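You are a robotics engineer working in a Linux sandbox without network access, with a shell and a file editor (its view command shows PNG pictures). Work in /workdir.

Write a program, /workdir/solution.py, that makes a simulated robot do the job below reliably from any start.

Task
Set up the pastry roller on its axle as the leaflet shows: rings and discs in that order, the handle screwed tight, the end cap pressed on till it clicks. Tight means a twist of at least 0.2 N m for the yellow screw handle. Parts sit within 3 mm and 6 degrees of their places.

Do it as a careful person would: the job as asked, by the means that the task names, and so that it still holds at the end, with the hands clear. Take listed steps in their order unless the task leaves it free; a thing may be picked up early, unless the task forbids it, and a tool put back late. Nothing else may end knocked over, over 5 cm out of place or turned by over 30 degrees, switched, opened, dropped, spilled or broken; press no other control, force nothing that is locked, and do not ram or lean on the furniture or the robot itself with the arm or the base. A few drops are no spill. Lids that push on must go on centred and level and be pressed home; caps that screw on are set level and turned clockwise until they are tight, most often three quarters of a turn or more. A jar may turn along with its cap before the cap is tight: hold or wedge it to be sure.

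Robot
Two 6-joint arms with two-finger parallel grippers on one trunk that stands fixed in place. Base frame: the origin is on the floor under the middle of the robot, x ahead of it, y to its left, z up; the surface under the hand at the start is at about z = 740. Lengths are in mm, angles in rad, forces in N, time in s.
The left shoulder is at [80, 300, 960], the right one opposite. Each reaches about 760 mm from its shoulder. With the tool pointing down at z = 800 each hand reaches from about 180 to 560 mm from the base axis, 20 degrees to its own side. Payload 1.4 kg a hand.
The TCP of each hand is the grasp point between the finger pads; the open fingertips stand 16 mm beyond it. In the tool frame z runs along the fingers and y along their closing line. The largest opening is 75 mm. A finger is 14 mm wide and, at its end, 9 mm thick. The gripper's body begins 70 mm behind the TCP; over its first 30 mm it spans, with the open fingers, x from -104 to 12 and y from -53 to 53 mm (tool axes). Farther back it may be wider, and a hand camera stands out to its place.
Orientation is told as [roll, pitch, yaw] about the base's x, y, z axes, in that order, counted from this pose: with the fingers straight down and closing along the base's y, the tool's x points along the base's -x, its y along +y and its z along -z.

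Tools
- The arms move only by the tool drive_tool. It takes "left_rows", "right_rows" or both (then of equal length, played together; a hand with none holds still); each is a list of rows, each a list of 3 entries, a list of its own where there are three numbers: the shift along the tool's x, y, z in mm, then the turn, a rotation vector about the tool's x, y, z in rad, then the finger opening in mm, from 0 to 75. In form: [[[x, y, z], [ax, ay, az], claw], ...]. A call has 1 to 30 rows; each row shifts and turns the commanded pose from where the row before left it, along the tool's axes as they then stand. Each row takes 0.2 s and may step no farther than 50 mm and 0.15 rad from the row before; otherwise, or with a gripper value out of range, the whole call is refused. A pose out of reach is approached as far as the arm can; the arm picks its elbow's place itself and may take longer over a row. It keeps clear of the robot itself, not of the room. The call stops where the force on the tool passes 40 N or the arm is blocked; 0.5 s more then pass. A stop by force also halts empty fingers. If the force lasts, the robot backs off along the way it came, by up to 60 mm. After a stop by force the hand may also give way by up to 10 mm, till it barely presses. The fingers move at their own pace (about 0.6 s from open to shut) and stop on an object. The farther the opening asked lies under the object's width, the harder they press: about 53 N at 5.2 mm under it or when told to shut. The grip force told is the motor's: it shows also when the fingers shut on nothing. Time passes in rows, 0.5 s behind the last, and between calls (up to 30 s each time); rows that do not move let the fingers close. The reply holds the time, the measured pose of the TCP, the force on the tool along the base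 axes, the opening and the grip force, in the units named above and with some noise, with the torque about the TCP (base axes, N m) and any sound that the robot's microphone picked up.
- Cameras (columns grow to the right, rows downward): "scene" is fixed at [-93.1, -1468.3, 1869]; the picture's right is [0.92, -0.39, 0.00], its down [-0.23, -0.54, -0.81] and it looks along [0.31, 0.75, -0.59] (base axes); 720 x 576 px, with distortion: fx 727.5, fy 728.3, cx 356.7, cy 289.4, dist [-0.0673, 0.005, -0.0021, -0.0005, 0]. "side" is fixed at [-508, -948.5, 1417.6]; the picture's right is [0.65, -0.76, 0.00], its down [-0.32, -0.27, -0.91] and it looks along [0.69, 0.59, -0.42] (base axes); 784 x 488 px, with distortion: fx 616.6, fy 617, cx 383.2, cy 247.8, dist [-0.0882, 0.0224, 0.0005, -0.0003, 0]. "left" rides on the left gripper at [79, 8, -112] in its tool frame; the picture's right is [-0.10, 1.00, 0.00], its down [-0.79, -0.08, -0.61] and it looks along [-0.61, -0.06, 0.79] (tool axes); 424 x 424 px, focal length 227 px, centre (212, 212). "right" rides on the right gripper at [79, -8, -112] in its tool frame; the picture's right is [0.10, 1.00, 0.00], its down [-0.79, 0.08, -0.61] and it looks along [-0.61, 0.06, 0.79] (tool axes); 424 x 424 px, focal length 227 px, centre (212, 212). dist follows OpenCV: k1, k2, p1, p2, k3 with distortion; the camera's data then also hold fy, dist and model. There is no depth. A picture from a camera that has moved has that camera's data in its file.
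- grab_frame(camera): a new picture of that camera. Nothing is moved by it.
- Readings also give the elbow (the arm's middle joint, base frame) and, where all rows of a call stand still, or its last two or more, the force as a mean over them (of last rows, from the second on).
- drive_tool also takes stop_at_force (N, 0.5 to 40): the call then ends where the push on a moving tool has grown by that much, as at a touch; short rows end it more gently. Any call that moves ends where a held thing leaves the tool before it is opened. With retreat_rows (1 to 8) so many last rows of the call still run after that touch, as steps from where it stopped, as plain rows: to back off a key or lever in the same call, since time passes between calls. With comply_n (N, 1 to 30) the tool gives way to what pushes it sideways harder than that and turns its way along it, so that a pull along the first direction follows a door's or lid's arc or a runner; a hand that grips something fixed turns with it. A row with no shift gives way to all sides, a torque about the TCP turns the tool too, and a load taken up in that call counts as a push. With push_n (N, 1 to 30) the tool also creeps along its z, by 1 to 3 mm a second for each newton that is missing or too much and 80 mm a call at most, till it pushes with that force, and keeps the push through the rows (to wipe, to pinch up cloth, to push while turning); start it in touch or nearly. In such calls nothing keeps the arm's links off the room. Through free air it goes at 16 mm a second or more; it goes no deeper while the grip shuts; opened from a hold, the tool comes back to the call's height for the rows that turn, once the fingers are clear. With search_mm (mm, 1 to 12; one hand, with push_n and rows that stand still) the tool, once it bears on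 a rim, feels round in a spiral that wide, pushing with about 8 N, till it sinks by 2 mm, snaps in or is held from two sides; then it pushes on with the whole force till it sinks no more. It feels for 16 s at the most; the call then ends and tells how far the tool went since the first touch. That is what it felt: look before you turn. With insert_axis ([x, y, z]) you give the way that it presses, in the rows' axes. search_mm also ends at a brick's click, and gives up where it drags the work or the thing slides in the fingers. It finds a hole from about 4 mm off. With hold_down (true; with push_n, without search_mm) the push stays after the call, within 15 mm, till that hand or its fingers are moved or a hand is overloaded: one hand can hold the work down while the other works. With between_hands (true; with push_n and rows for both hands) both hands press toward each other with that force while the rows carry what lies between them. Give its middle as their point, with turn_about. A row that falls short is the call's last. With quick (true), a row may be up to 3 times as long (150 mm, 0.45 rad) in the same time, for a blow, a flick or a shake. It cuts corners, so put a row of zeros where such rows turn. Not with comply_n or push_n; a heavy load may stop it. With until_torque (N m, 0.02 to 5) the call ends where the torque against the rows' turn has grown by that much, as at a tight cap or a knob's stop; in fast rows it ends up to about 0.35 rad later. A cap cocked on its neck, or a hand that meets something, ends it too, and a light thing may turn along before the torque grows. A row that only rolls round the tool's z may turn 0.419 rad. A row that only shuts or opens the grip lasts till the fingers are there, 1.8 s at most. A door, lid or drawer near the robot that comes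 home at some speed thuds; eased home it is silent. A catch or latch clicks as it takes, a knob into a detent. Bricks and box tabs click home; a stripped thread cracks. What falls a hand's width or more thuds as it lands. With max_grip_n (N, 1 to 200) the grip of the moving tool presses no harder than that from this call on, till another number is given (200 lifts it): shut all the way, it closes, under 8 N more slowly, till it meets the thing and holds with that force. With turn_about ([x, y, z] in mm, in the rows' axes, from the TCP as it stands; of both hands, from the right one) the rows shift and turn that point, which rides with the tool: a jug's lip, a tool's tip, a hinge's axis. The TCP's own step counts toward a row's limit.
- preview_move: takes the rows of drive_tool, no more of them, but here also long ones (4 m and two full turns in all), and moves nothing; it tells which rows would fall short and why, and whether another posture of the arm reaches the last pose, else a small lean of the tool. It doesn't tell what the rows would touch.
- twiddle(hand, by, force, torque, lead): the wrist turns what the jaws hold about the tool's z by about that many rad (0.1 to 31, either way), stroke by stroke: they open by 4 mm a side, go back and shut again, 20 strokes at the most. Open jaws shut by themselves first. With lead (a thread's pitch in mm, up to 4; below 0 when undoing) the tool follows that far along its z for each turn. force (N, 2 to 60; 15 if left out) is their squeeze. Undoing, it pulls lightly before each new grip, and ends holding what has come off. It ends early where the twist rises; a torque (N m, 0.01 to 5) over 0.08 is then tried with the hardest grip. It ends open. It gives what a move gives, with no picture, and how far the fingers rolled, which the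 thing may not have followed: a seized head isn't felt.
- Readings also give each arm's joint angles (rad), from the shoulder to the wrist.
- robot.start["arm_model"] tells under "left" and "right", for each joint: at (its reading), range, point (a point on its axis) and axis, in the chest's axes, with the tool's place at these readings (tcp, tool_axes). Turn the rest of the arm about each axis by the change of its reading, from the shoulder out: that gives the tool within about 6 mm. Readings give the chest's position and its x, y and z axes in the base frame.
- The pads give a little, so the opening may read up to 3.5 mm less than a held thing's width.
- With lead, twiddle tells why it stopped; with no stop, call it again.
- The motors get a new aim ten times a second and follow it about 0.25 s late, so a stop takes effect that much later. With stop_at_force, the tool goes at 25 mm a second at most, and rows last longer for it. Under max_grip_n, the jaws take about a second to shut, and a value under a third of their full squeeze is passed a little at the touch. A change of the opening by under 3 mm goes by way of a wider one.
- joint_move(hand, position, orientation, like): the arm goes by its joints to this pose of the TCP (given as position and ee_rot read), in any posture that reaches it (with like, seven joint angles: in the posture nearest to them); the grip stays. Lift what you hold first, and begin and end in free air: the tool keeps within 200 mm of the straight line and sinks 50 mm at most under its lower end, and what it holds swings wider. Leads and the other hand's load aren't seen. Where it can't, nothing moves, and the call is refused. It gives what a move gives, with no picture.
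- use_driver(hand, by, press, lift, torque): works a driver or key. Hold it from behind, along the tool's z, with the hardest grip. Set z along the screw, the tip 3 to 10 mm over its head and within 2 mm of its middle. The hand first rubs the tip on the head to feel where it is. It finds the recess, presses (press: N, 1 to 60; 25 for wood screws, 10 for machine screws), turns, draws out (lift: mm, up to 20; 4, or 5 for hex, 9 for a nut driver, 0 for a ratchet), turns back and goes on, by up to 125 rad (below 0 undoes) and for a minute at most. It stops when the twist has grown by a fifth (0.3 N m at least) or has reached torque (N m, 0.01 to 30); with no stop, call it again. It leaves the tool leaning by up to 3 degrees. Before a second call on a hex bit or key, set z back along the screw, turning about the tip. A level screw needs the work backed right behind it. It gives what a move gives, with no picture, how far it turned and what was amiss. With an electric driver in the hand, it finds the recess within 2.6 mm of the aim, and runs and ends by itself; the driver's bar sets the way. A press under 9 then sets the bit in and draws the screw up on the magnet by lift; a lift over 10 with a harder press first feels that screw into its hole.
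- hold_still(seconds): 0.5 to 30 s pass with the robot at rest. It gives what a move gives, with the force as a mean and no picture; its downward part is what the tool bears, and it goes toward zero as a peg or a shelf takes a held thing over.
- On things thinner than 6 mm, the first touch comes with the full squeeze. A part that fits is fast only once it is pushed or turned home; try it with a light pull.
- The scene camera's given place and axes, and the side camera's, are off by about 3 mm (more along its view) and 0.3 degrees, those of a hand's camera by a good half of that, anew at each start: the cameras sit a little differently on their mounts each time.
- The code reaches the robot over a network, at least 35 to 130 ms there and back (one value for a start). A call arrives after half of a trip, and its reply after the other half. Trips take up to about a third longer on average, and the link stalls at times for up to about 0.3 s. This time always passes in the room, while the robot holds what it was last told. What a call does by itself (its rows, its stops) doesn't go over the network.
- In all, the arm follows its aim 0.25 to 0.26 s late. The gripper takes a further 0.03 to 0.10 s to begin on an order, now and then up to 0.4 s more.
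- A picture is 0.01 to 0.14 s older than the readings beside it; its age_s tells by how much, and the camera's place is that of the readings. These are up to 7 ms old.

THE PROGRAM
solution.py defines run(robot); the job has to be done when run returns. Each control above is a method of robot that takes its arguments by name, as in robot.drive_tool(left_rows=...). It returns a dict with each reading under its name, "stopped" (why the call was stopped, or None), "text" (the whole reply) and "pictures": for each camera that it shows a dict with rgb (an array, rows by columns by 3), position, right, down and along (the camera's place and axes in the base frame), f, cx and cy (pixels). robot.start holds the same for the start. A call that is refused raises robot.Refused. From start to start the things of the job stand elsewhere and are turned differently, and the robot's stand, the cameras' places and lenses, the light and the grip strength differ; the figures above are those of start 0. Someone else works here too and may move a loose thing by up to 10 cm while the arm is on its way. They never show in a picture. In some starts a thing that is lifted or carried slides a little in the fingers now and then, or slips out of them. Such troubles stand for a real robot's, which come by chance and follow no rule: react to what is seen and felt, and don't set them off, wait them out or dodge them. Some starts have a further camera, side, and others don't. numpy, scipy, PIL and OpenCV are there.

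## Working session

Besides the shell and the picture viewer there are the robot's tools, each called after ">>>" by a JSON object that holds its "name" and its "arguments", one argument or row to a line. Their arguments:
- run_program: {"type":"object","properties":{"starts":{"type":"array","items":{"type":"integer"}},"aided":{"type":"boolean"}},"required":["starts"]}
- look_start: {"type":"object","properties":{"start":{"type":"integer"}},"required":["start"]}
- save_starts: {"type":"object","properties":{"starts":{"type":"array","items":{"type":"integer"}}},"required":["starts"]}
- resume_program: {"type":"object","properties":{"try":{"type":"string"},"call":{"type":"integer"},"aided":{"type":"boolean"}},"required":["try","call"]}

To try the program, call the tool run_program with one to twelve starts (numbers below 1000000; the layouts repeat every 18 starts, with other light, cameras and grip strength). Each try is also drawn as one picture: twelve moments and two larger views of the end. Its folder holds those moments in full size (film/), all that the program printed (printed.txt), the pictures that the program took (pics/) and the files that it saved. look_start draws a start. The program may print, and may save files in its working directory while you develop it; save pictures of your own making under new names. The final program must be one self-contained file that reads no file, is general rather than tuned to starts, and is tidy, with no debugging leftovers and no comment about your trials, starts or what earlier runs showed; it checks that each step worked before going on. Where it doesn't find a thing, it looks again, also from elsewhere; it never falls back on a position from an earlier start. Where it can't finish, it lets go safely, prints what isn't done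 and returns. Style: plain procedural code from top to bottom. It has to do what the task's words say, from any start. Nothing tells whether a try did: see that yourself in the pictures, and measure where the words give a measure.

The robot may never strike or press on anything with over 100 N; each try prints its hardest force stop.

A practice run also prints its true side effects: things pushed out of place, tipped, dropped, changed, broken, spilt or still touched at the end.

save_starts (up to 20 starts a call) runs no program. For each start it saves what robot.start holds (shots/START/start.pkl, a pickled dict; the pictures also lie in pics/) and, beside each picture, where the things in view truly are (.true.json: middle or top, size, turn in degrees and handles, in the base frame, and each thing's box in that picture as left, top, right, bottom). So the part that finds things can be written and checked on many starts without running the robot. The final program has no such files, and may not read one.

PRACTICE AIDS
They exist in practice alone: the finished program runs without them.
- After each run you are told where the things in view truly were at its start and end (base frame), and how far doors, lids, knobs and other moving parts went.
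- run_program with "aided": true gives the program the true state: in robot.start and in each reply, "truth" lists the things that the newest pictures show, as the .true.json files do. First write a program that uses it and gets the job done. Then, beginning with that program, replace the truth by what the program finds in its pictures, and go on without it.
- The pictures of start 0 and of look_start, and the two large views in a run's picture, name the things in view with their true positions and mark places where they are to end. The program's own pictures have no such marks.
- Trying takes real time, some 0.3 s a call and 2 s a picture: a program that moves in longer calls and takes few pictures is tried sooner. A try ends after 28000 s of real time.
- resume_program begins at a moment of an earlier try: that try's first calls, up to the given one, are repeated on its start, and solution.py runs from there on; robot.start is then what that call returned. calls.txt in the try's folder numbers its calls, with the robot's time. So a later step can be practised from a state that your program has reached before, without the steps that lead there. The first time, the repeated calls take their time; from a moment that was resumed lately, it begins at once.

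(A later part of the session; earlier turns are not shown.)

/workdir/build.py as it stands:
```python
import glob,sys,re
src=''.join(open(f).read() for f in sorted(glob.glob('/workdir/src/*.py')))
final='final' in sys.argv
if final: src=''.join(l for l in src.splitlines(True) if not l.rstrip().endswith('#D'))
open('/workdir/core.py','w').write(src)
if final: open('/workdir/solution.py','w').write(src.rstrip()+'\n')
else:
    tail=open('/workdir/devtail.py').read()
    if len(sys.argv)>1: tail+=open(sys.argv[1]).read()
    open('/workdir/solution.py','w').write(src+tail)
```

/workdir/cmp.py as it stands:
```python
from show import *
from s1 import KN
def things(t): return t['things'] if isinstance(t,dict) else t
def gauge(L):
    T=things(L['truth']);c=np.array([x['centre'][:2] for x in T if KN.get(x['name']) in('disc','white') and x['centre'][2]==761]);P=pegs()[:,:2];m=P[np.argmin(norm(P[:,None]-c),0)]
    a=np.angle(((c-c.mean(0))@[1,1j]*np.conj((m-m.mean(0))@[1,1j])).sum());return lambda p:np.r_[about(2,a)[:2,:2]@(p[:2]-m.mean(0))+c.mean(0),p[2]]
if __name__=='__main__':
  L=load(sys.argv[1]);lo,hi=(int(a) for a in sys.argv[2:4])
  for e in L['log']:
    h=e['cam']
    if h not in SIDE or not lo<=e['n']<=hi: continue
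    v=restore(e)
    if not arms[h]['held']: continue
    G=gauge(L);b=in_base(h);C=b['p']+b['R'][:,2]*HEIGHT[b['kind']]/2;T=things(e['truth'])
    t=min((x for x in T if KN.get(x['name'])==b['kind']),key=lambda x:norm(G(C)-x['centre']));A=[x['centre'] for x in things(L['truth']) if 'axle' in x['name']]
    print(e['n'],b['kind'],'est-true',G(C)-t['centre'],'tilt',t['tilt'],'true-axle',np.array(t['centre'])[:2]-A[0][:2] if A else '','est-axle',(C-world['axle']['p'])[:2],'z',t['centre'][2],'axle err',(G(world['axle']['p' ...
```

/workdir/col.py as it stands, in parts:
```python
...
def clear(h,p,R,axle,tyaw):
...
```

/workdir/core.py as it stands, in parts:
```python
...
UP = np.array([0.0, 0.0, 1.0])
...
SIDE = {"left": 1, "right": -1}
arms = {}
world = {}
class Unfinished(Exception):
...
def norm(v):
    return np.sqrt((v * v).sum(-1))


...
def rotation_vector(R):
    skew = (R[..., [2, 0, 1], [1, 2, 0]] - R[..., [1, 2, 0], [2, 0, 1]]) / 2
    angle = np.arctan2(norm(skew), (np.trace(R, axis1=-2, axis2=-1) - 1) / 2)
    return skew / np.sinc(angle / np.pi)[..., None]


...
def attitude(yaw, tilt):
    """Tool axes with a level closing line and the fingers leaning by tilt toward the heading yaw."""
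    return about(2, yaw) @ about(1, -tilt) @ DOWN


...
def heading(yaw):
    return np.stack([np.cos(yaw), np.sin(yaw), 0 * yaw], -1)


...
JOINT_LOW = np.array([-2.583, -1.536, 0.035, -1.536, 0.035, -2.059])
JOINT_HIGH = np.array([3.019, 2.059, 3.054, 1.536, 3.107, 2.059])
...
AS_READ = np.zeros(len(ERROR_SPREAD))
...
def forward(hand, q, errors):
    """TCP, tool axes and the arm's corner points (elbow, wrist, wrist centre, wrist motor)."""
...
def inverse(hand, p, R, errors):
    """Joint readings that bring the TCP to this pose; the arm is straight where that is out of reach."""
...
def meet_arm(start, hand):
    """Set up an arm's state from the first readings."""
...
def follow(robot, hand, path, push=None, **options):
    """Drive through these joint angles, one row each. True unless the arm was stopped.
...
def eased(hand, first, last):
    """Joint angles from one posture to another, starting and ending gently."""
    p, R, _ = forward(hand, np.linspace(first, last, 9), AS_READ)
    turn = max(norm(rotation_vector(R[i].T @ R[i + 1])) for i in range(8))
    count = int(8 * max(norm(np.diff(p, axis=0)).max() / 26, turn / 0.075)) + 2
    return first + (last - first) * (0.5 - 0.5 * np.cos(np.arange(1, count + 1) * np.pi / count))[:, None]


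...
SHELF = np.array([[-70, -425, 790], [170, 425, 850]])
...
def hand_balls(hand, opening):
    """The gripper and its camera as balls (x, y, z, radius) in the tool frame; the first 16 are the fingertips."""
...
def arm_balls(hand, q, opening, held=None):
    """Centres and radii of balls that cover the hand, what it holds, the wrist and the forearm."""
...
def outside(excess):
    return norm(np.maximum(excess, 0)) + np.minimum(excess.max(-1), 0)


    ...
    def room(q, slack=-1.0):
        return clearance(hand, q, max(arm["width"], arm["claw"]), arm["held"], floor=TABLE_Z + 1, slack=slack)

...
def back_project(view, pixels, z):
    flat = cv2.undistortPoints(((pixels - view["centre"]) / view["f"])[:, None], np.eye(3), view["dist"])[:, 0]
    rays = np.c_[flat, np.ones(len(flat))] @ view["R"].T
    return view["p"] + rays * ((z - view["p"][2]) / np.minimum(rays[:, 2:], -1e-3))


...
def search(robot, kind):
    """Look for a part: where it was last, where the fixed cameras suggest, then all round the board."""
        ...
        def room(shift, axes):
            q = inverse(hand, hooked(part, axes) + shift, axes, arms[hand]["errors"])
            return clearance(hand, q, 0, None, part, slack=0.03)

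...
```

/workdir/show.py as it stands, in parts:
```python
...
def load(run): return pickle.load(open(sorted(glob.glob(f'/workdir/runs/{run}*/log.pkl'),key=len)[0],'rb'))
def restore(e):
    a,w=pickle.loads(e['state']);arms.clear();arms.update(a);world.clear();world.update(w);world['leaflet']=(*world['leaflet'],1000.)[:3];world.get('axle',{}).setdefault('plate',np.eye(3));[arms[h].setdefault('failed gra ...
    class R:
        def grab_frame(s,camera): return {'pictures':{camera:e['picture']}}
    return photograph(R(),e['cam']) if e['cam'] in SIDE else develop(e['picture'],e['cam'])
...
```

```bash
cd /workdir && cat > t57.py <<'E'
from core import *
import pickle,re
O=pickle.load(open('runs/023_start15/probe.pkl','rb'))
for h,y,yaw,tilt,z,claw,t in O:
    if h!='left': continue
    m=re.search(r'short: row (\d+).*\(row \d+: ([^;]*); short by ([\d.]+)',t[0])
    if not m: print(yaw,tilt,z,claw,'all ok');continue
    k=int(m.group(1));x=270-4*(k-2);R=attitude(np.radians(yaw),np.radians(tilt));B=hand_balls(h,claw)
    def d(x):
        c=np.array([x,y,z])+B[:,:3]@R.T;r=outside(np.maximum(SHELF[0]-c,c-SHELF[1]))-B[:,3];return r.min(),B[np.argmin(r)]
    print(yaw,tilt,z,claw,'first bad x',x,m.group(2)[:40],m.group(3),'model gap %.1f..%.1f'%(d(x)[0],d(x+4)[0]),d(x)[1])
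E
python3 t57.py
```

```text
0 -30 762 72 all ok
0 -30 762 60 all ok
0 -30 775 72 all ok
0 -30 775 60 all ok
0 -30 800 72 first bad x 170 the arm would meet the robot's body 6.0 model gap -9.2..-6.3 [  2.5 -40.5   4.    5. ]
0 -30 800 60 first bad x 170 the arm would meet the robot's body 6.0 model gap -9.2..-6.3 [  2.5 -34.5   4.    5. ]
0 -20 762 72 all ok
0 -20 762 60 all ok
0 -20 775 72 all ok
0 -20 775 60 all ok
0 -20 800 72 first bad x 170 the arm would meet the robot's body 4.0 model gap -8.7..-5.0 [  2.5 -40.5   4.    5. ]
0 -20 800 60 first bad x 170 the arm would meet the robot's body 4.0 model gap -8.7..-5.0 [  2.5 -34.5   4.    5. ]
0 -10 762 72 all ok
0 -10 762 60 all ok
0 -10 775 72 all ok
0 -10 775 60 all ok
0 -10 800 72 first bad x 166 the arm would meet the robot's body 6.0 model gap -11.6..-8.2 [  2.5 -41.5  -5.    6. ]
0 -10 800 60 first bad x 166 the arm would meet the robot's body 6.0 model gap -11.6..-8.2 [  2.5 -35.5  -5.    6. ]
0 0 762 72 first bad x 170 the arm would meet the robot's body 6.0 model gap -14.5..-10.5 [  2.  -48.  -64.   12.5]
0 0 762 60 first bad x 170 the arm would meet the robot's body 6.0 model gap -14.5..-10.5 [  2.  -42.  -64.   12.5]
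0 0 775 72 first bad x 170 the arm would meet the robot's body 4.0 model gap -14.5..-10.5 [  2.  -48.  -64.   12.5]
0 0 775 60 first bad x 170 the arm would meet the robot's body 4.0 model gap -14.5..-10.5 [  2.  -42.  -64.   12.5]
0 0 800 72 first bad x 166 the arm would meet the robot's body 6.0 model gap -16.5..-13.5 [  3.  -45.  -33.    9.5]
0 0 800 60 first bad x 166 the arm would meet the robot's body 6.0 model gap -16.5..-13.5 [  3.  -39.  -33.    9.5]
-15 -30 762 72 all ok
-15 -30 775 72 first bad x 170 the arm would meet the robot's body 4.0 model gap -9.6..-8.4 [  3.  -43.  -18.    7.5]
-15 -30 800 72 first bad x 178 the arm would meet the robot's body 6.0 model gap -11.5..-7.5 [  2.5 -40.5   4.    5. ]
-15 -20 762 72 first bad x 170 the arm would meet the robot's body 4.0 model gap -13.0..-9.0 [  3.  -45.  -33.    9.5]
-15 -20 775 72 first bad x 174 the arm would meet the robot's body 4.0 model gap -10.4..-7.4 [  3.  -43.  -18.    7.5]
-15 -20 800 72 first bad x 178 the arm would meet the robot's body 6.0 model gap -11.1..-7.1 [  2.5 -40.5   4.    5. ]
-15 -10 762 72 first bad x 178 the arm would meet the robot's body 3.0 model gap -10.5..-6.5 [  3.  -45.  -33.    9.5]
-15 -10 775 72 first bad x 178 the arm would meet the robot's body 4.0 model gap -10.5..-6.5 [  3.  -45.  -33.    9.5]
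-15 -10 800 72 first bad x 178 the arm would meet the robot's body 7.0 model gap -10.5..-6.5 [  2.5 -40.5   4.    5. ]
-15 0 762 72 first bad x 182 the arm would meet the robot's body 6.0 model gap -14.9..-10.9 [  2.  -48.  -64.   12.5]
-15 0 775 72 first bad x 182 the arm would meet the robot's body 6.0 model gap -14.9..-10.9 [  2.  -48.  -64.   12.5]
-15 0 800 72 first bad x 182 the arm would meet the robot's body 6.0 model gap -13.5..-9.6 [  2.  -47.  -48.   11.5]
15 -30 762 72 all ok
15 -30 775 72 first bad x 170 the arm would meet the robot's body 4.0 model gap -9.6..-8.4 [  3.   43.  -18.    7.5]
15 -30 800 72 first bad x 178 the arm would meet the robot's body 7.0 model gap -11.5..-7.5 [ 2.5 40.5  4.   5. ]
15 -20 762 72 first bad x 170 the arm would meet the robot's body 4.0 model gap -13.0..-9.0 [  3.   45.  -33.    9.5]
15 -20 775 72 first bad x 174 the arm would meet the robot's body 4.0 model gap -10.4..-7.4 [  3.   43.  -18.    7.5]
15 -20 800 72 first bad x 178 the arm would meet the robot's body 6.0 model gap -11.1..-7.1 [ 2.5 40.5  4.   5. ]
15 -10 762 72 first bad x 178 the arm would meet the robot's body 3.0 model gap -10.5..-6.5 [  3.   45.  -33.    9.5]
15 -10 775 72 first bad x 178 the arm would meet the robot's body 4.0 model gap -10.5..-6.5 [  3.   45.  -33.    9.5]
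15 -10 800 72 first bad x 178 the arm would meet the robot's body 7.0 model gap -10.5..-6.5 [ 2.5 40.5  4.   5. ]
15 0 762 72 first bad x 182 the arm would meet the robot's body 6.0 model gap -14.9..-10.9 [  2.   48.  -64.   12.5]
15 0 775 72 first bad x 182 the arm would meet the robot's body 6.0 model gap -14.9..-10.9 [  2.   48.  -64.   12.5]
15 0 800 72 first bad x 182 the arm would meet the robot's body 6.0 model gap -13.5..-9.6 [  2.   47.  -48.   11.5]
-30 -30 762 72 first bad x 182 the arm would meet the robot's body 3.0 model gap -8.0..-4.0 [  3.  -45.  -33.    9.5]
-30 -30 762 60 first bad x 182 the arm would meet the robot's body 3.0 model gap -5.0..-1.0 [  3.  -39.  -33.    9.5]
-30 -30 775 72 first bad x 182 the arm would meet the robot's body 7.0 model gap -9.6..-7.5 [  3.  -43.  -18.    7.5]
-30 -30 775 60 first bad x 182 the arm would meet the robot's body 7.0 model gap -8.5..-4.5 [  3.  -37.  -18.    7.5]
-30 -30 800 72 first bad x 190 the arm would meet the robot's body 6.0 model gap -8.9..-6.3 [  2.5 -40.5   4.    5. ]
-30 -30 800 60 first bad x 190 the arm would meet the robot's body 6.0 model gap -6.3..-5.1 [  2.5 -34.5  11.5   5. ]
-30 -20 762 72 first bad x 186 the arm would meet the robot's body 5.0 model gap -8.7..-4.7 [  3.  -45.  -33.    9.5]
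-30 -20 762 60 first bad x 186 the arm would meet the robot's body 5.0 model gap -5.7..-1.7 [  3.  -39.  -33.    9.5]
-30 -20 775 72 first bad x 186 the arm would meet the robot's body 7.0 model gap -10.1..-6.1 [  3.  -43.  -18.    7.5]
-30 -20 775 60 first bad x 186 the arm would meet the robot's body 7.0 model gap -7.1..-3.1 [  3.  -37.  -18.    7.5]
-30 -20 800 72 first bad x 190 the arm would meet the robot's body 6.0 model gap -8.5..-5.0 [  2.5 -40.5   4.    5. ]
-30 -20 800 60 first bad x 190 the arm would meet the robot's body 6.0 model gap -5.5..-3.7 [  2.5 -34.5   4.    5. ]
-30 -10 762 72 first bad x 190 the arm would meet the robot's body 6.0 model gap -9.6..-5.6 [  3.  -45.  -33.    9.5]
-30 -10 762 60 first bad x 190 the arm would meet the robot's body 6.0 model gap -6.6..-2.6 [  3.  -39.  -33.    9.5]
-30 -10 775 72 first bad x 190 the arm would meet the robot's body 6.0 model gap -9.6..-5.6 [  3.  -45.  -33.    9.5]
-30 -10 775 60 first bad x 190 the arm would meet the robot's body 6.0 model gap -6.6..-2.6 [  3.  -39.  -33.    9.5]
-30 -10 800 72 first bad x 190 the arm would meet the robot's body 6.0 model gap -9.6..-5.6 [  3.  -45.  -33.    9.5]
-30 -10 800 60 first bad x 190 the arm would meet the robot's body 6.0 model gap -6.6..-2.6 [  3.  -39.  -33.    9.5]
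-30 0 762 72 first bad x 198 the arm would meet the robot's body 5.0 model gap -10.2..-6.2 [  2.  -48.  -64.   12.5]
-30 0 762 60 first bad x 198 the arm would meet the robot's body 5.0 model gap -7.2..-3.2 [  2.  -42.  -64.   12.5]
-30 0 775 72 first bad x 198 the arm would meet the robot's body 4.0 model gap -10.2..-6.2 [  2.  -48.  -64.   12.5]
-30 0 775 60 first bad x 198 the arm would meet the robot's body 4.0 model gap -7.2..-3.2 [  2.  -42.  -64.   12.5]
-30 0 800 72 first bad x 198 the arm would meet the robot's body 5.0 model gap -8.7..-4.7 [  2.  -47.  -48.   11.5]
-30 0 800 60 first bad x 198 the arm would meet the robot's body 5.0 model gap -5.7..-1.7 [  2.  -41.  -48.   11.5]
30 -30 762 72 first bad x 182 the arm would meet the robot's body 4.0 model gap -8.0..-4.0 [  3.   45.  -33.    9.5]
30 -30 775 72 first bad x 186 the arm would meet the robot's body 3.0 model gap -7.5..-3.5 [  3.   43.  -18.    7.5]
30 -30 800 72 first bad x 190 the arm would meet the robot's body 6.0 model gap -8.9..-6.3 [ 2.5 40.5  4.   5. ]
30 -20 762 72 first bad x 186 the arm would meet the robot's body 6.0 model gap -8.7..-4.7 [  3.   45.  -33.    9.5]
30 -20 775 72 first bad x 186 the arm would meet the robot's body 7.0 model gap -10.1..-6.1 [  3.   43.  -18.    7.5]
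30 -20 800 72 first bad x 190 the arm would meet the robot's body 6.0 model gap -8.5..-5.0 [ 2.5 40.5  4.   5. ]
30 -10 762 72 first bad x 190 the arm would meet the robot's body 6.0 model gap -9.6..-5.6 [  3.   45.  -33.    9.5]
30 -10 775 72 first bad x 190 the arm would meet the robot's body 6.0 model gap -9.6..-5.6 [  3.   45.  -33.    9.5]
30 -10 800 72 first bad x 190 the arm would meet the robot's body 7.0 model gap -9.6..-5.6 [  3.   45.  -33.    9.5]
30 0 762 72 first bad x 198 the arm would meet the robot's body 5.0 model gap -10.2..-6.2 [  2.   48.  -64.   12.5]
30 0 775 72 first bad x 198 the arm would meet the robot's body 5.0 model gap -10.2..-6.2 [  2.   48.  -64.   12.5]
30 0 800 72 first bad x 198 the arm would meet the robot's body 5.0 model gap -8.7..-4.7 [  2.   47.  -48.   11.5]
```

```bash
cd /workdir && grep -c "robot's body" runs/005_start2/say.txt runs/009_start3/say.txt runs/015_start20/say.txt; grep -B3 -m2 "robot's body" runs/009_start3/say.txt runs/015_start20/say.txt | cut -c1-250;  cat > t58.py <<'E'
from cmp import *
import re
S=np.array([[-70,-425,790],[160,425,850]])
L=load('021_start66');arms.update(L['state'][0]);h='right';arms[h]['errors']=AS_READ
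for n,name,kw,text in L['calls']:
    if "robot's body" in text and name=='drive_tool':
        g=lambda k:np.array(eval([l for l in text.split('\n') if l.startswith(h+k)][0].split(':')[1]))
        q=np.delete(g('_joint angles'),2);c,r=arm_balls(h,q,72);room=outside(np.maximum(S[0]-c,c-S[1]))-r;B=hand_balls(h,72);i=np.argmin(room)
        if n<135: print(n,g('_position'),room[i],i,c[i],B[i] if i<len(B) else i-len(B))
E
python3 t58.py
```

```text
runs/005_start2/say.txt:1
runs/009_start3/say.txt:1
runs/015_start20/say.txt:1
runs/009_start3/say.txt-left_gripper_force: 0.1
runs/009_start3/say.txt-left_joint angles: [1.915, -0.332, 0.0, 2.15, 1.363, 2.089, 1.639]
runs/009_start3/say.txt-left_elbow: [81.1, 362.8, 1211.8]
runs/009_start3/say.txt:left hand out of reach, approached as far as the arm can: row 2 (row 2: the arm would meet the robot's body; short by 5.0 mm and 0.017 rad)
--
runs/015_start20/say.txt-  refit 26 [-0.54  1.14 -3.14 -0.2   1.74 -3.42  0.    0.  ] rms 1.55
runs/015_start20/say.txt- SEARCH handle [147.58 280.42 740.  ]
runs/015_start20/say.txt-  travel left 1 22.0 [193.86 357.44 935.86]
runs/015_start20/say.txt: [372] NOTE ["left hand out of reach, approached as far as the arm can: row 10 (row 10: the arm would meet the robot's body; short by 7.0 mm and 0.0 rad)"]
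111 [230.1 198.6 811.4] 16.075417640739886 17 [183.6 187.6 849.8] [-40.   43.  -18.    7.5]
113 [229.2 197.3 801.2] 14.083468425144932 25 [176.9 188.8 866.5] [-63.   45.  -33.    9.5]
115 [230.5 200.1 802.2] 15.556990089262356 25 [178.  191.1 867.5] [-63.   45.  -33.    9.5]
117 [230.2 200.5 801.3] 14.565708050352505 25 [177.9 190.8 866.1] [-63.   45.  -33.    9.5]
119 [231.  202.3 801.6] 14.33312189293688 25 [177.7 192.4 866. ] [-63.   45.  -33.    9.5]
121 [232.5 203.8 800.9] 14.533957886090011 25 [179.  193.1 864.8] [-63.   45.  -33.    9.5]
123 [232.1 204.1 800.3] 13.211682242822697 25 [178.1 193.  863.8] [-63.   45.  -33.    9.5]
125 [232.4 204.1 799.9] 13.984876949689564 25 [179.2 193.1 863.5] [-63.   45.  -33.    9.5]
127 [233.2 206.3 800. ] 13.585907058075605 25 [179.  194.8 863.2] [-63.   45.  -33.    9.5]
129 [232.9 206.2 799.8] 13.585907058075605 25 [179.  194.8 863.2] [-63.   45.  -33.    9.5]
```

```bash
cd /workdir && cat > x7.py <<'E'
@_wrap
def run(robot):
    world.clear();world['heard']=''
    for h in SIDE: meet_arm(robot.start,h)
    out=[];g=np.random.default_rng(0);S=np.array([[-70,-425,790],[160,425,850]])
    def parkit(h):
        yaw=.8*SIDE[h];p=np.array([60,300*SIDE[h],1070])+220*heading(np.float64(yaw));follow(robot,h,eased(h,arms[h]['q'],inverse(h,p,attitude(yaw,.35),AS_READ)))
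    for h in SIDE: parkit(h)
    for h in SIDE:
      n=0
      while n<200:
        yaw=g.uniform(-3,3);tilt=g.uniform(-.6,1.05);claw=float(g.choice([72,72,48,0]));R=attitude(yaw,tilt)
        down=g.random()<.5;d=-UP if down else np.array([-1.,0,0])
        p=np.array([g.uniform(120,260),g.uniform(-330,330),g.uniform(755,880)])
        P=p+np.arange(-60,61,3)[:,None]*d;q=inverse(h,P,np.array([R]*len(P)),AS_READ)
        c,r=arm_balls(h,q,claw);gap=(outside(np.maximum(S[0]-c,c-S[1]))-r).min(1)
        if gap[0]<25 or gap.min()>-3: continue
        k=np.argmax(gap<0);P=P[k]+np.arange(-17,10)[:,None]*3*d;q=inverse(h,P,np.array([R]*len(P)),AS_READ)
        if not ((q>JOINT_LOW+.03)&(q<JOINT_HIGH-.03)).all() or q[:,2].min()<.5: continue
        way=np.linspace(arms[h]['q'],inverse(h,P[0]+[40,0,120],R,AS_READ),3);pp,RR,_=forward(h,way,AS_READ);pp=np.vstack([pp,P]);RR=np.concatenate([RR,[R]*len(P)])
        rows=[[((pp[i+1]-pp[i])@RR[i]).tolist(),rotation_vector(RR[i].T@RR[i+1]).tolist(),claw] for i in range(len(pp)-1)]
        try: r=robot.r.preview_move(**{h+'_rows':rows})
        except robot.Refused as e: print(e);continue
        n+=1;out.append((h,yaw,tilt,claw,P,[l for l in r['text'].split('\n') if l.split(':')[0] not in _STD]))
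    _pk.dump(out,open('probe.pkl','wb'))
E
python3 build.py x7.py
```

```text
(no output)
```

>>> {"name": "run_program", "arguments": {
  "starts": [15],
  "aided": true
}}

```text
start 15: the program ran to its end; ended at 66 s after 402 calls; force stops 0; side effects: none; picture: runs/024_start15/film.png
truly, at the start (base frame, mm): white guide ring middle [389.0, 120.0, 761.0], turned -44.0 degrees; yellow fluted disc middle [205.0, 178.0, 761.0], turned -44.0 degrees; orange ribbed ring middle [489.0, 18.0, 749.0], turned 46.0 degrees; yellow fluted disc middle [327.0, 180.0, 761.0], turned -44.0 degrees; green dotted ring middle [586.0, 73.0, 749.0], turned 112.0 degrees; yellow fluted disc middle [449.0, 182.0, 761.0], turned -44.0 degrees; blue grooved ring middle [411.0, 332.0, 749.0], turned 136.0 degrees; yellow fluted disc middle [267.0, 118.0, 761.0], turned -44.0 degrees; white guide ring middle [325.0, 302.0, 761.0], turned -44.0 degrees; yellow screw handle middle [546.0, 153.0, 772.0], turned -138.0 degrees; black end cap middle [558.0, -103.0, 749.0], turned 47.0 degrees; roller axle middle [438.0, -31.0, 844.0], turned -45.0 degrees; wooden peg board middle [327.0, 180.0, 751.0], turned -44.0 degrees; brown cocoa cookie middle [140.0, 366.0, 757.0], turned -45.0 degrees; long cookie tray middle [117.0, 390.0, 744.0], turned -45.0 degrees; yellow pineapple cookie middle [233.0, 460.0, 757.0], turned -45.0 degrees
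truly, at the end (base frame, mm): white guide ring middle [389.0, 120.0, 761.0], turned -44.0 degrees; yellow fluted disc middle [205.0, 178.0, 761.0], turned -44.0 degrees; orange ribbed ring middle [489.0, 18.0, 749.0], turned 46.0 degrees; yellow fluted disc middle [327.0, 180.0, 761.0], turned -44.0 degrees; green dotted ring middle [586.0, 73.0, 749.0], turned 112.0 degrees; yellow fluted disc middle [449.0, 182.0, 761.0], turned -44.0 degrees; blue grooved ring middle [411.0, 332.0, 749.0], turned 136.0 degrees; yellow fluted disc middle [267.0, 118.0, 761.0], turned -44.0 degrees; white guide ring middle [325.0, 302.0, 761.0], turned -44.0 degrees; yellow screw handle middle [546.0, 153.0, 772.0], turned -138.0 degrees; black end cap middle [558.0, -103.0, 749.0], turned 47.0 degrees; yellow pineapple cookie middle [233.0, 460.0, 757.0], turned -45.0 degrees; brown cocoa cookie middle [187.0, 506.0, 757.0], turned -45.0 degrees; yellow pineapple cookie middle [140.0, 460.0, 757.0], turned -45.0 degrees; brown cocoa cookie middle [140.0, 366.0, 757.0], turned -45.0 degrees; long cookie tray middle [117.0, 390.0, 744.0], turned -45.0 degrees
```

```bash
cd /workdir && cat > t57.py <<'E'
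from core import *
import pickle,re
O=pickle.load(open('runs/024_start15/probe.pkl','rb'));S=np.array([[-70,-425,790],[160,425,850]])
for h in SIDE: arms[h]={'errors':AS_READ}
D=[];other={}
for h,yaw,tilt,claw,P,t in O:
    m=re.search(r'short: row (\d+).*\(row \d+: ([^;]*); short by ([\d.]+)',t[0])
    k=int(m.group(1))-3 if m else 27
    if m and ('body' not in m.group(2) or k<0): other[m.group(2)+str(k<0)]=other.get(m.group(2)+str(k<0),0)+1;continue
    R=attitude(yaw,tilt);p=P[min(k,26)]+(P[0]-P[1])/2;q=inverse(h,p,R,AS_READ);c,r=arm_balls(h,q,claw);room=outside(np.maximum(S[0]-c,c-S[1]))-r;i=np.argmin(room);B=hand_balls(h,claw)
    D.append((room[i],h[0],k,'down' if P[0,2]!=P[1,2] else 'back',round(np.degrees(yaw)),round(np.degrees(tilt)),claw,p,c[i],B[i] if i<len(B) else i-len(B),q))
print(other,len(D));D.sort(key=lambda d:-d[0]);print(np.percentile([d[0] for d in D],[0,10,25,50,75,90,100]))
for d in D[:45]+D[45::12]: print('%.1f'%d[0],*[np.round(x) if isinstance(x,np.ndarray) else x for x in d[1:-1]])
pickle.dump(D,open('probeD.pkl','wb'))
E
python3 t57.py
```

```text
{'joint 4 at its end (1 is at the shoulder)True': 93, 'the arm would meet the other armFalse': 3} 304
[-8.16 -0.69  3.78  8.77 17.68 32.83 51.76]
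51.8 l 0 down -44 4 0.0 [147. 209. 918.] [142. 207. 907.] [ 2. -4. 12.  5.]
51.1 l 0 down -30 37 72.0 [155. 307. 917.] [139. 270. 906.] [  2. -40.  12.   5.]
50.8 r 0 back -8 -1 0.0 [ 220. -299.  851.] [ 216. -304.  856.] [ 2. -6. -5.  6.]
50.6 r 0 down -12 22 72.0 [ 151. -321.  917.] [ 145. -361.  906.] [  2. -40.  12.   5.]
50.4 r 0 down -6 18 48.0 [ 166. -289.  917.] [ 164. -318.  905.] [  2. -28.  12.   5.]
50.4 r 0 down 47 28 72.0 [ 186. -310.  917.] [ 159. -280.  905.] [ 2. 40. 12.  5.]
49.8 l 0 down 54 27 72.0 [167. 316. 916.] [136. 343. 905.] [ 2. 40. 12.  5.]
49.6 l 0 down 161 -26 48.0 [140. -63. 916.] [153. -37. 905.] [ -2. -28.  12.   5.]
48.2 l 1 down 22 52 48.0 [201. 260. 913.] [ 71. 215. 918.] [  79.    8. -112.   20.]
47.8 l 0 back -5 11 48.0 [218. 263. 858.] [209. 232. 875.] [  3. -31. -18.   8.]
45.8 r 1 back 93 25 0.0 [223. 163. 828.] [213. 141. 871.] [  2.  11. -48.  12.]
44.3 r 2 back 96 24 0.0 [216. 230. 847.] [209. 246. 860.] [-21.   6.  -5.   6.]
43.7 r 1 back 88 19 0.0 [225. -80. 822.] [ 186. -103.  906.] [ -4.  38. -87.  18.]
41.3 l 3 down -114 44 48.0 [ 124. -233.  906.] [  95. -227.  896.] [  2. -28.  12.   5.]
41.3 r 0 down -3 20 72.0 [ 222. -304.  842.] [ 206. -349.  872.] [  3. -45. -33.  10.]
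41.1 l 2 back -100 12 0.0 [220.  59. 835.] [207.  25. 861.] [-40.  -7. -18.   8.]
41.0 l 1 back 100 1 0.0 [226. 321. 837.] [206. 381. 872.] [-63.   9. -33.  10.]
40.4 r 0 back -5 24 48.0 [ 218. -315.  853.] [ 199. -347.  881.] [  3. -33. -33.  10.]
40.3 l 3 back -86 41 0.0 [ 211. -262.  860.] [ 203. -248.  871.] [  3.  -7. -18.   8.]
40.1 l 4 back -95 38 0.0 [ 210. -222.  858.] [ 205. -231.  851.] [-2. -4. 12.  5.]
40.0 r 1 back 107 18 0.0 [242.  60. 794.] [205.  52. 887.] [-32.  38. -87.  18.]
39.4 l 4 back -128 47 0.0 [221. -68. 808.] [207. -75. 850.] [-40.  -7. -18.   8.]
38.8 l 0 back -24 19 0.0 [231. 232. 828.] [133. 284. 909.] [  79.    8. -112.   20.]
38.6 l 4 back -68 -22 0.0 [212. 195. 829.] [207. 183. 861.] [  3.  -9. -33.  10.]
38.3 l 4 back -125 48 0.0 [ 226. -153.  782.] [ 208. -163.  851.] [-63.  -9. -33.  10.]
38.0 r 4 back -71 -27 0.0 [ 210. -289.  854.] [ 203. -283.  845.] [ 2. -4. 12.  5.]
37.7 r 4 back 72 19 0.0 [217. -75. 837.] [204. -86. 868.] [  3.   9. -33.  10.]
37.5 r 0 down -20 46 48.0 [ 182. -255.  898.] [ 178. -284.  888.] [  2. -28.  12.   5.]
35.5 l 0 down 63 25 48.0 [191. 280. 901.] [167. 295. 890.] [ 2. 28. 12.  5.]
34.6 r 5 back -52 -1 0.0 [ 210. -212.  832.] [ 201. -216.  865.] [  3.  -9. -33.  10.]
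33.0 r 5 down 51 20 0.0 [219. -44. 827.] [199. -51. 872.] [  2.  11. -48.  12.]
32.5 r 0 down -6 6 72.0 [ 213. -326.  819.] [ 202. -370.  852.] [  3. -45. -33.  10.]
31.6 r 0 down 97 7 0.0 [ 216. -134.  820.] [200. -77. 860.] [-63.   9. -33.  10.]
31.0 r 7 back 145 45 0.0 [209.  30. 831.] [197.  32. 850.] [-21.   6.  -5.   6.]
30.3 l 6 back -135 4 0.0 [269. 234. 803.] [201. 182. 857.] [-88. -11. -48.  12.]
29.5 r 0 down 116 26 0.0 [ 225. -117.  797.] [199. -83. 855.] [-63.   9. -33.  10.]
28.1 l 0 down 81 -20 0.0 [199. 222. 848.] [194. 223. 853.] [ 2.  6. -5.  6.]
26.7 r 0 down 71 35 0.0 [191. 185. 875.] [188. 191. 864.] [ 2.  4. 12.  5.]
26.1 l 0 down 6 3 72.0 [206. 280. 814.] [196. 327. 861.] [  2.  47. -48.  12.]
25.9 r 5 down 36 37 0.0 [194. -59. 865.] [186. -57. 868.] [ 2.  6. -5.  6.]
25.6 r 0 down -116 6 0.0 [ 219. -295.  836.] [ 185. -345.  875.] [-63.  -9. -33.  10.]
25.3 r 7 back 151 23 0.0 [203. -63. 856.] [185. -59. 868.] [-21.   6.  -5.   6.]
24.4 r 9 back -31 -7 0.0 [196.  78. 838.] [191.  72. 856.] [  3.  -7. -18.   8.]
24.3 r 0 down -54 29 0.0 [ 190. -212.  869.] [ 188. -217.  857.] [ 2. -4. 12.  5.]
23.7 r 0 down 109 13 0.0 [205. 138. 839.] [187. 169. 866.] [-40.   7. -18.   8.]
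22.7 r 5 down 143 10 0.0 [221.  -3. 838.] [187.  14. 862.] [-40.   7. -18.   8.]
20.0 r 10 back 77 19 48.0 [ 226. -257.  819.] [ 188. -267.  864.] [  2.  35. -48.  12.]
18.5 l 10 back -104 22 48.0 [226. 162. 812.] [183. 125. 866.] [-63. -33. -33.  10.]
16.6 r 11 back -75 -19 48.0 [ 211. -295.  858.] [ 182. -296.  848.] [  2. -28.  12.   5.]
13.7 r 12 down 133 44 72.0 [160. 143. 879.] [126. 120. 869.] [ 2. 40. 12.  5.]
12.3 r 13 down 132 51 72.0 [179. 100. 877.] [144.  78. 867.] [ 2. 40. 12.  5.]
10.9 r 13 down 110 17 72.0 [125.  36. 878.] [ 86.  23. 866.] [ 2. 40. 12.  5.]
10.3 r 14 down 124 40 48.0 [176. -50. 876.] [149. -61. 865.] [ 2. 28. 12.  5.]
9.3 r 8 down 66 43 72.0 [231. 212. 839.] [183.  86. 868.] [  79.   -8. -112.   20.]
8.8 l 12 down -41 32 72.0 [209. -46. 848.] [171. -71. 862.] [  3. -43. -18.   8.]
8.3 r 14 back 62 -1 72.0 [ 220. -143.  810.] [ 178. -121.  858.] [  2.  47. -48.  12.]
7.7 r 14 back 57 21 72.0 [ 207. -131.  856.] [ 173. -110.  851.] [ 2. 40.  4.  5.]
6.6 r 15 back 2 21 72.0 [178.  21. 848.] [173.  63. 851.] [ 2. 42. -5.  6.]
5.5 r 15 back 57 54 0.0 [252. 155. 859.] [183.  36. 862.] [  79.   -8. -112.   20.]
4.6 l 15 back 8 14 72.0 [175.  80. 863.] [169. 120. 852.] [ 2. 40. 12.  5.]
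3.9 l 16 back 48 18 72.0 [199. 215. 858.] [168. 241. 853.] [ 2. 40.  4.  5.]
3.2 r 16 back 87 22 72.0 [ 225. -176.  764.] [ 176. -199.  822.] [  2.  48. -64.  12.]
2.3 l 16 back -62 22 48.0 [230. 114. 763.] [182. 220. 837.] [  79.    8. -112.   20.]
0.5 r 17 back -34 17 48.0 [264. -89. 783.] [171. -35. 868.] [  79.   -8. -112.   20.]
-0.7 r 17 back -20 -14 72.0 [ 180. -280.  775.] [ 167. -321.  793.] [  3. -43. -18.   8.]
-2.4 l 18 down -7 32 48.0 [ 228. -137.  815.] [ 104. -113.  868.] [  79.    8. -112.   20.]
-5.0 l 19 down -2 10 0.0 [239. 257. 769.] [142. 268. 865.] [  79.    8. -112.   20.]
```

```bash
cd /workdir && sed -i 's/arm_balls(h,q,claw)/arm_balls(h,q,75)/; s/hand_balls(h,claw)/hand_balls(h,75)/; s/D\[:45\]+D\[45::12\]/[d for d in D if d[2]>0][:50]+D[75::12]/' t57.py && python3 t57.py
```

```text
{'joint 4 at its end (1 is at the shoulder)True': 93, 'the arm would meet the other armFalse': 3} 304
[-8.16 -1.31  1.89  5.08  8.58 11.7  51.76]
48.2 l 1 down 22 52 48.0 [201. 260. 913.] [ 71. 215. 918.] [  79.    8. -112.   20.]
41.3 l 3 down -114 44 48.0 [ 124. -233.  906.] [  83. -222.  896.] [  2. -42.  12.   5.]
19.6 l 10 down -73 9 0.0 [145. 233. 886.] [105. 221. 875.] [  2. -42.  12.   5.]
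15.3 l 7 back -146 0 48.0 [213.  38. 863.] [172.  62. 868.] [-21. -43.  -5.   6.]
15.3 r 10 back -10 -15 0.0 [ 193. -328.  841.] [ 180. -368.  831.] [  2. -42.  12.   5.]
15.1 r 11 back 30 18 72.0 [ 219. -214.  825.] [ 184. -181.  855.] [  3.  46. -33.  10.]
13.7 r 12 down 133 44 72.0 [160. 143. 879.] [125. 119. 869.] [ 2. 42. 12.  5.]
13.6 r 10 down 152 -17 0.0 [197. -49. 872.] [170. -82. 865.] [-10.  42.   4.   5.]
12.9 l 12 down -144 -5 72.0 [236. 101. 848.] [176. 112. 863.] [-40. -44. -18.   8.]
12.5 r 5 back 151 -11 72.0 [228.  57. 858.] [169.  39. 868.] [-40.  44. -18.   8.]
12.4 l 13 down 44 -33 48.0 [ 164. -277.  878.] [ 132. -249.  867.] [-2. 42. 12.  5.]
12.3 r 13 down 132 51 72.0 [179. 100. 877.] [143.  77. 867.] [ 2. 42. 12.  5.]
12.2 r 13 down -53 -31 72.0 [183.  -9. 878.] [147. -31. 867.] [ -2. -42.  12.   5.]
11.8 r 13 down 92 50 72.0 [128.  70. 876.] [ 86.  76. 867.] [ 2. 42. 12.  5.]
11.5 r 13 down 49 49 72.0 [175. 197. 876.] [148. 230. 867.] [ 2. 42. 12.  5.]
11.4 r 12 back 103 18 72.0 [227. 142. 831.] [176. 164. 860.] [-40.  44. -18.   8.]
11.3 r 9 down -9 35 0.0 [ 184. -225.  859.] [ 173. -267.  862.] [  2. -43.  -5.   6.]
11.3 r 1 back 107 18 0.0 [242.  60. 794.] [175. 112. 867.] [-88.  48. -48.  12.]
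11.2 l 13 down -105 32 48.0 [ 127. -133.  877.] [  85. -126.  866.] [  2. -42.  12.   5.]
10.9 r 11 down 51 39 0.0 [217. 107. 850.] [174. 124. 862.] [  3.  44. -18.   8.]
10.9 r 13 down 110 17 72.0 [125.  36. 878.] [ 85.  23. 866.] [ 2. 42. 12.  5.]
10.8 r 13 down 149 46 48.0 [127.  69. 876.] [100.  36. 866.] [ 2. 42. 12.  5.]
10.7 l 12 back -71 46 72.0 [218. -78. 854.] [172. -79. 864.] [  3. -44. -18.   8.]
10.6 r 13 down 96 18 48.0 [121. -75. 877.] [ 80. -79. 866.] [ 2. 42. 12.  5.]
10.6 r 7 down 95 45 72.0 [208. -58. 874.] [165. -55. 865.] [ 2. 42. 12.  5.]
10.5 l 10 back -145 38 48.0 [211.  -5. 839.] [175.  23. 856.] [-21. -43.  -5.   6.]
10.5 l 14 down -109 48 72.0 [141.  -8. 875.] [ 99.  -1. 865.] [  2. -42.  12.   5.]
10.3 r 14 down 124 40 48.0 [176. -50. 876.] [138. -69. 865.] [ 2. 42. 12.  5.]
10.2 l 14 down -9 35 0.0 [ 125. -100.  876.] [ 123. -142.  865.] [  2. -42.  12.   5.]
10.2 r 13 back 142 21 72.0 [217.  92. 836.] [176.  69. 848.] [-21.  43.  -5.   6.]
10.0 l 9 back -117 13 48.0 [244. 107. 808.] [179.  80. 855.] [-63. -46. -33.  10.]
9.9 r 14 down 99 5 72.0 [182. -61. 877.] [141. -69. 865.] [ 2. 42. 12.  5.]
9.9 l 14 down -71 21 72.0 [ 135. -146.  877.] [  96. -162.  865.] [  2. -42.  12.   5.]
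9.8 r 7 back 151 23 0.0 [203. -63. 856.] [174. -94. 856.] [-10.  42.   4.   5.]
9.8 l 4 back -128 47 0.0 [221. -68. 808.] [177. -52. 850.] [-40. -44. -18.   8.]
9.7 l 13 down -134 -22 72.0 [199. 165. 873.] [170. 196. 861.] [ -2. -42.  12.   5.]
9.6 r 13 back 80 23 72.0 [219. -55. 848.] [175. -52. 852.] [ 2. 43. -5.  6.]
9.5 l 13 down -117 48 48.0 [ 192. -290.  874.] [ 152. -277.  865.] [  2. -42.  12.   5.]
9.5 r 7 back 145 45 0.0 [209.  30. 831.] [175.   1. 850.] [-21.  43.  -5.   6.]
9.4 r 1 back 93 25 0.0 [223. 163. 828.] [178. 145. 857.] [  3.  46. -33.  10.]
9.4 l 12 back -77 46 72.0 [ 228. -323.  838.] [ 177. -309.  859.] [  3. -46. -33.  10.]
9.3 r 9 back 116 -12 48.0 [ 265. -217.  830.] [ 179. -151.  858.] [-88.  48. -48.  12.]
9.3 r 8 down 66 43 72.0 [231. 212. 839.] [183.  86. 868.] [  79.   -8. -112.   20.]
9.3 l 14 down 47 -28 72.0 [146. -72. 876.] [113. -46. 864.] [-2. 42. 12.  5.]
9.2 r 8 down 59 28 48.0 [ 226. -301.  831.] [ 176. -292.  859.] [  3.  46. -33.  10.]
9.2 r 11 down 60 38 72.0 [209. 105. 861.] [173. 126. 856.] [ 2. 42.  4.  5.]
9.0 l 14 down -157 -26 48.0 [228. 112. 867.] [145. 128. 868.] [-63. -46. -33.  10.]
9.0 r 5 down 36 37 0.0 [194. -59. 865.] [173. -22. 855.] [ 2. 42. 12.  5.]
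8.9 r 14 down 28 32 72.0 [167. -50. 875.] [151. -11. 864.] [ 2. 42. 12.  5.]
8.9 r 1 back 88 19 0.0 [225. -80. 822.] [178. -91. 852.] [  3.  46. -33.  10.]
8.6 l 12 down -158 -17 0.0 [216.  60. 860.] [159.  85. 866.] [-40. -44. -18.   8.]
8.1 r 12 down 27 35 72.0 [ 192. -130.  859.] [168. -94. 861.] [ 2. 43. -5.  6.]
7.6 l 14 back -56 55 72.0 [ 255. -265.  760.] [ 186. -229.  814.] [ -4. -38. -87.  18.]
7.1 l 13 down -57 41 72.0 [ 211. -112.  853.] [ 172. -131.  855.] [  2. -43.  -5.   6.]
6.6 l 10 back -101 25 48.0 [231. 236. 786.] [175. 202. 859.] [-70. -48. -48.  12.]
6.0 r 5 back -52 -1 0.0 [ 210. -212.  832.] [ 174. -238.  850.] [  3. -44. -18.   8.]
5.3 l 11 back -119 49 48.0 [ 214. -277.  826.] [ 171. -265.  845.] [-21. -43.  -5.   6.]
4.6 l 15 back -82 12 72.0 [216.  29. 837.] [171.  30. 854.] [  3. -44. -18.   8.]
4.2 l 12 back -135 21 48.0 [255. 111. 780.] [174.  99. 856.] [-88. -48. -48.  12.]
3.7 r 15 back 61 11 72.0 [205. -20. 863.] [169.   0. 851.] [ 2. 42. 12.  5.]
3.2 r 15 back 104 39 72.0 [211. 149. 857.] [168. 147. 850.] [-2. 42. 12.  5.]
2.8 r 16 back 51 38 72.0 [257. 218. 816.] [182. 111. 856.] [  79.   -8. -112.   20.]
2.3 l 16 back -70 21 72.0 [230. -52. 766.] [175. -45. 825.] [  2. -50. -64.  12.]
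1.7 r 16 back -30 -14 72.0 [ 190. -295.  776.] [ 169. -335.  794.] [  3. -44. -18.   8.]
0.9 r 16 down -8 11 72.0 [ 192. -182.  796.] [ 171. -229.  858.] [  2. -50. -64.  12.]
0.2 l 17 back 12 1 72.0 [176. 120. 860.] [165. 161. 849.] [ 2. 42. 12.  5.]
-0.9 l 13 back 91 -11 48.0 [206. 260. 862.] [164. 260. 851.] [-2. 42. 12.  5.]
-2.0 l 0 down -135 46 48.0 [200.   2. 841.] [163.  25. 835.] [ -2. -42.  12.   5.]
-3.5 l 18 down 23 27 48.0 [258. 209. 802.] [144. 170. 867.] [  79.    8. -112.   20.]
-8.2 l 20 down -6 -18 72.0 [204. 122. 730.] [164. 135. 861.] [  79.    8. -112.   20.]
```

```bash
cd /workdir && cat > t59.py <<'E'
from cmp import *
L=load('022_start89')
for n,up,lo in ((151,[[0,60],[480,145]],[[0,115],[480,203]]),(165,[[135,0],[480,90]],[[0,78],[480,180]])):
    e=[e for e in L['log'] if e['n']==n][0];v=restore(e);print(v['p'])
    for z in (850,860): print(z,back_project(v,np.array(up)/1.6+[62,0],z))
    for z in (790,800): print(z,back_project(v,np.array(lo)/1.6+[62,0],z))
D=pickle.load(open('probeD.pkl','rb'));S=np.array([[-70,-425,790],[160,425,860]]);G=[]
for d in D:
    if d[2]<1: continue
    h='left' if d[1]=='l' else 'right';arms[h]['errors']=AS_READ;c,r=arm_balls(h,d[-1],75);room=outside(np.maximum(S[0]-c,c-S[1]))-r;G.append((room.min(),d[4],d[5],c[np.argmin(room)]))
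print(np.percentile([g[0] for g in G],[0,10,25,50,75,90,95,98,100]))
for g in sorted(G,key=lambda g:-g[0])[:14]: print(g)
E
python3 t59.py
```

```text
[185.2 313.8 937.1]
850 [[161.7 257.1 850. ]
 [161.4 358.8 850. ]]
860 [[164.4 263.6 860. ]
 [164.1 353.6 860. ]]
790 [[162.7 217.5 790. ]
 [163.6 396.7 790. ]]
800 [[164.2 224.1 800. ]
 [165.1 391.1 800. ]]
[187.  313.9 919.8]
850 [[159.1 290.9 850. ]
 [161.9 347.4 850. ]]
860 [[163.1 294.2 860. ]
 [165.5 342.6 860. ]]
790 [[160.9 231.4 790. ]
 [164.  385.7 790. ]]
800 [[162.9 237.7 800. ]
 [165.8 380.2 800. ]]
[-17.   -9.   -1.4   1.7   3.9   5.9   7.7   9.5  38.2]
(np.float64(38.21708629313139), 22, 52, array([ 71.3, 215.3, 918.2]))
(np.float64(31.336552848736005), -114, 44, array([  82.9, -221.7,  896.3]))
(np.float64(15.335585793842966), -10, -15, array([ 180.3, -367.9,  830.9]))
(np.float64(10.634139141770245), 30, 18, array([ 179.9, -181. ,  869.7]))
(np.float64(9.798461510698274), -128, 47, array([177.3, -51.7, 849.6]))
(np.float64(9.564668411083517), -73, 9, array([104.8, 221.4, 874.6]))
(np.float64(9.408507442366954), -145, 38, array([175.4,  22.7, 855.9]))
(np.float64(9.166389747352937), 145, 45, array([171.2,   2. , 872.3]))
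(np.float64(8.556739484300358), 103, 18, array([176.1, 164. , 860. ]))
(np.float64(8.168926054084153), 39, 56, array([188.2, 142.2, 839.7]))
(np.float64(8.078378506789077), -146, 0, array([171.7,  61.7, 867.9]))
(np.float64(7.850734483548308), -122, 36, array([ 173.9, -228.4,  854.5]))
(np.float64(7.7756890853665155), 93, 25, array([176.8, 159.5, 864. ]))
(np.float64(7.751228595340251), 109, 32, array([177.3,   0.1, 855.7]))
```

```bash
cd /workdir && cat > t60.py <<'E'
from core import *
import pickle
D=pickle.load(open('probeD.pkl','rb'));S=np.array([[-70,-425,790],[160,425,860]]);G=[]
for d in D:
    if d[2]<1: continue
    h='left' if d[1]=='l' else 'right';arms[h]={'errors':AS_READ};c,r=arm_balls(h,d[-1],75);room=outside(np.maximum(S[0]-c,c-S[1]))-r;i=np.argmin(room)
    n=np.clip(c[i],*S)-c[i];n/=norm(n)+1e-9;R=forward(h,d[-1],AS_READ)[1];n=n@R;B=hand_balls(h,75)
    if i>=len(B): print('arm',i-len(B),room[i]);continue
    b=B[i].copy();n[1]*=np.sign(b[1]);b[1]=abs(b[1]);G.append((tuple(b[[2,0,1]].round()),room[i],n))
import itertools
for k,g in itertools.groupby(sorted(G,key=lambda g:(g[0],g[1])),lambda g:g[0]):
    g=list(g);print('z,x,y',*k,':',*['%.0f(%.1f,%.1f,%.1f)'%(x[1],*x[2]) for x in g[::max(1,len(g)//7)]])
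E
python3 t60.py
```

```text
z,x,y -112.0 79.0 8.0 : -17(-0.1,-0.0,1.0) -14(0.5,0.0,0.8) -12(0.5,0.0,0.9) -10(0.5,-0.0,0.9) -9(0.5,0.0,0.9) -8(0.5,0.0,0.9) -3(0.6,0.8,-0.1) 2(0.5,-0.8,-0.4)
z,x,y -87.0 -4.0 38.0 : 5(0.3,0.9,-0.3) 8(0.3,0.8,-0.5)
z,x,y -64.0 -94.0 50.0 : 0(-0.6,0.8,-0.3) 1(-0.5,0.9,-0.1) 1(-0.5,0.9,-0.0) 2(-0.4,0.9,-0.1) 3(-0.2,1.0,0.0) 3(-0.1,1.0,-0.0) 4(-0.3,0.9,0.2) 5(0.0,1.0,0.3) 6(-0.5,0.7,0.6)
z,x,y -64.0 -75.0 50.0 : 5(-0.1,1.0,0.2)
z,x,y -64.0 -56.0 50.0 : 6(0.1,1.0,0.3)
z,x,y -64.0 -17.0 50.0 : 3(-0.0,1.0,0.1)
z,x,y -64.0 2.0 50.0 : -3(0.9,0.3,0.1) 0(0.8,0.6,-0.2) 2(0.6,0.8,0.1) 3(0.3,1.0,-0.1) 3(0.0,1.0,-0.1) 4(0.5,0.9,-0.2) 4(0.3,0.9,-0.3) 5(0.1,1.0,0.1)
z,x,y -48.0 -88.0 48.0 : -8(-0.7,0.4,0.6) -4(-0.5,0.0,0.8) -3(-0.4,0.0,0.9) 3(-0.7,0.7,0.3) 3(-0.5,0.8,0.3) 5(-0.1,0.9,0.5) 7(-0.2,1.0,0.1)
z,x,y -48.0 -34.0 48.0 : 6(0.1,1.0,0.3)
z,x,y -48.0 2.0 48.0 : -2(0.9,0.4,0.2) -0(0.9,0.3,-0.1) 3(0.7,0.6,0.5) 4(0.2,1.0,-0.1) 4(0.3,0.9,0.2) 4(0.6,0.8,0.3) 5(0.4,0.9,0.0) 6(0.6,0.6,0.5) 6(0.2,1.0,0.0)
z,x,y -33.0 -63.0 46.0 : -9(-0.9,0.3,0.2) -5(0.1,-0.0,1.0) -1(-0.4,0.0,0.9) 2(0.0,0.8,0.6) 4(0.1,0.8,0.6) 5(-0.1,0.6,0.8) 5(-0.8,0.5,0.2) 6(-0.1,0.0,1.0) 8(-0.4,0.8,0.4) 8(-0.3,0.9,0.2)
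z,x,y -33.0 -14.0 46.0 : 8(0.1,1.0,0.2)
z,x,y -33.0 3.0 46.0 : -5(0.6,0.0,-0.8) -1(0.9,0.1,0.5) -0(0.8,0.2,0.6) 1(0.7,0.3,0.7) 2(0.8,0.4,0.4) 3(0.8,0.6,0.2) 4(0.6,0.8,0.2) 6(0.8,0.3,0.5)
z,x,y -18.0 -40.0 44.0 : -5(-0.1,-0.0,1.0) -2(-0.6,0.5,0.6) 1(0.1,-0.0,1.0) 1(-0.1,0.3,0.9) 3(-0.1,1.0,0.2) 4(-0.1,1.0,0.1) 7(-0.2,0.9,0.4) 9(0.1,0.4,0.9)
z,x,y -18.0 3.0 44.0 : -2(0.9,0.2,0.3) -0(0.9,0.3,0.4) 0(1.0,0.0,0.0) 2(0.8,0.3,0.5) 2(0.8,0.5,0.1) 5(0.9,0.5,0.1) 6(0.8,0.1,0.6)
z,x,y -5.0 -21.0 43.0 : -2(-0.2,0.7,0.7) 5(-0.3,0.0,1.0) 5(-0.2,0.3,0.9) 5(-0.3,0.9,0.2) 6(-0.1,1.0,0.1) 7(-0.2,1.0,0.2) 8(-0.4,0.8,0.3) 8(-0.7,0.5,0.6) 9(-0.6,0.6,0.5)
z,x,y -5.0 2.0 43.0 : -1(0.7,0.7,0.2) -0(0.6,0.8,0.0) 1(0.8,0.2,-0.5) 1(1.0,0.1,-0.3) 2(0.2,1.0,0.1) 2(-0.0,1.0,0.1) 3(0.5,0.8,-0.2) 3(0.8,0.3,0.4) 4(0.6,0.8,-0.0)
z,x,y 4.0 -10.0 42.0 : 1(-0.7,0.4,0.7) 2(-0.2,1.0,0.2) 3(-0.1,1.0,0.2)
z,x,y 4.0 2.0 42.0 : 0(1.0,0.2,-0.0) 2(1.0,0.1,-0.2) 3(0.5,0.9,-0.1)
z,x,y 12.0 -2.0 42.0 : -1(-0.3,0.0,1.0) -1(-0.5,-0.0,0.9) 2(-0.3,0.9,0.4) 2(-0.5,-0.0,0.9) 2(-0.5,0.0,0.8) 5(-0.3,0.8,0.6)
z,x,y 12.0 2.0 42.0 : -4(0.0,0.0,1.0) -1(0.2,0.0,1.0) -0(0.4,-0.0,0.9) 0(0.7,-0.0,0.7) 1(0.5,0.8,0.3) 2(0.4,0.8,0.5) 4(0.2,1.0,0.1) 15(1.0,0.2,0.3)
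```

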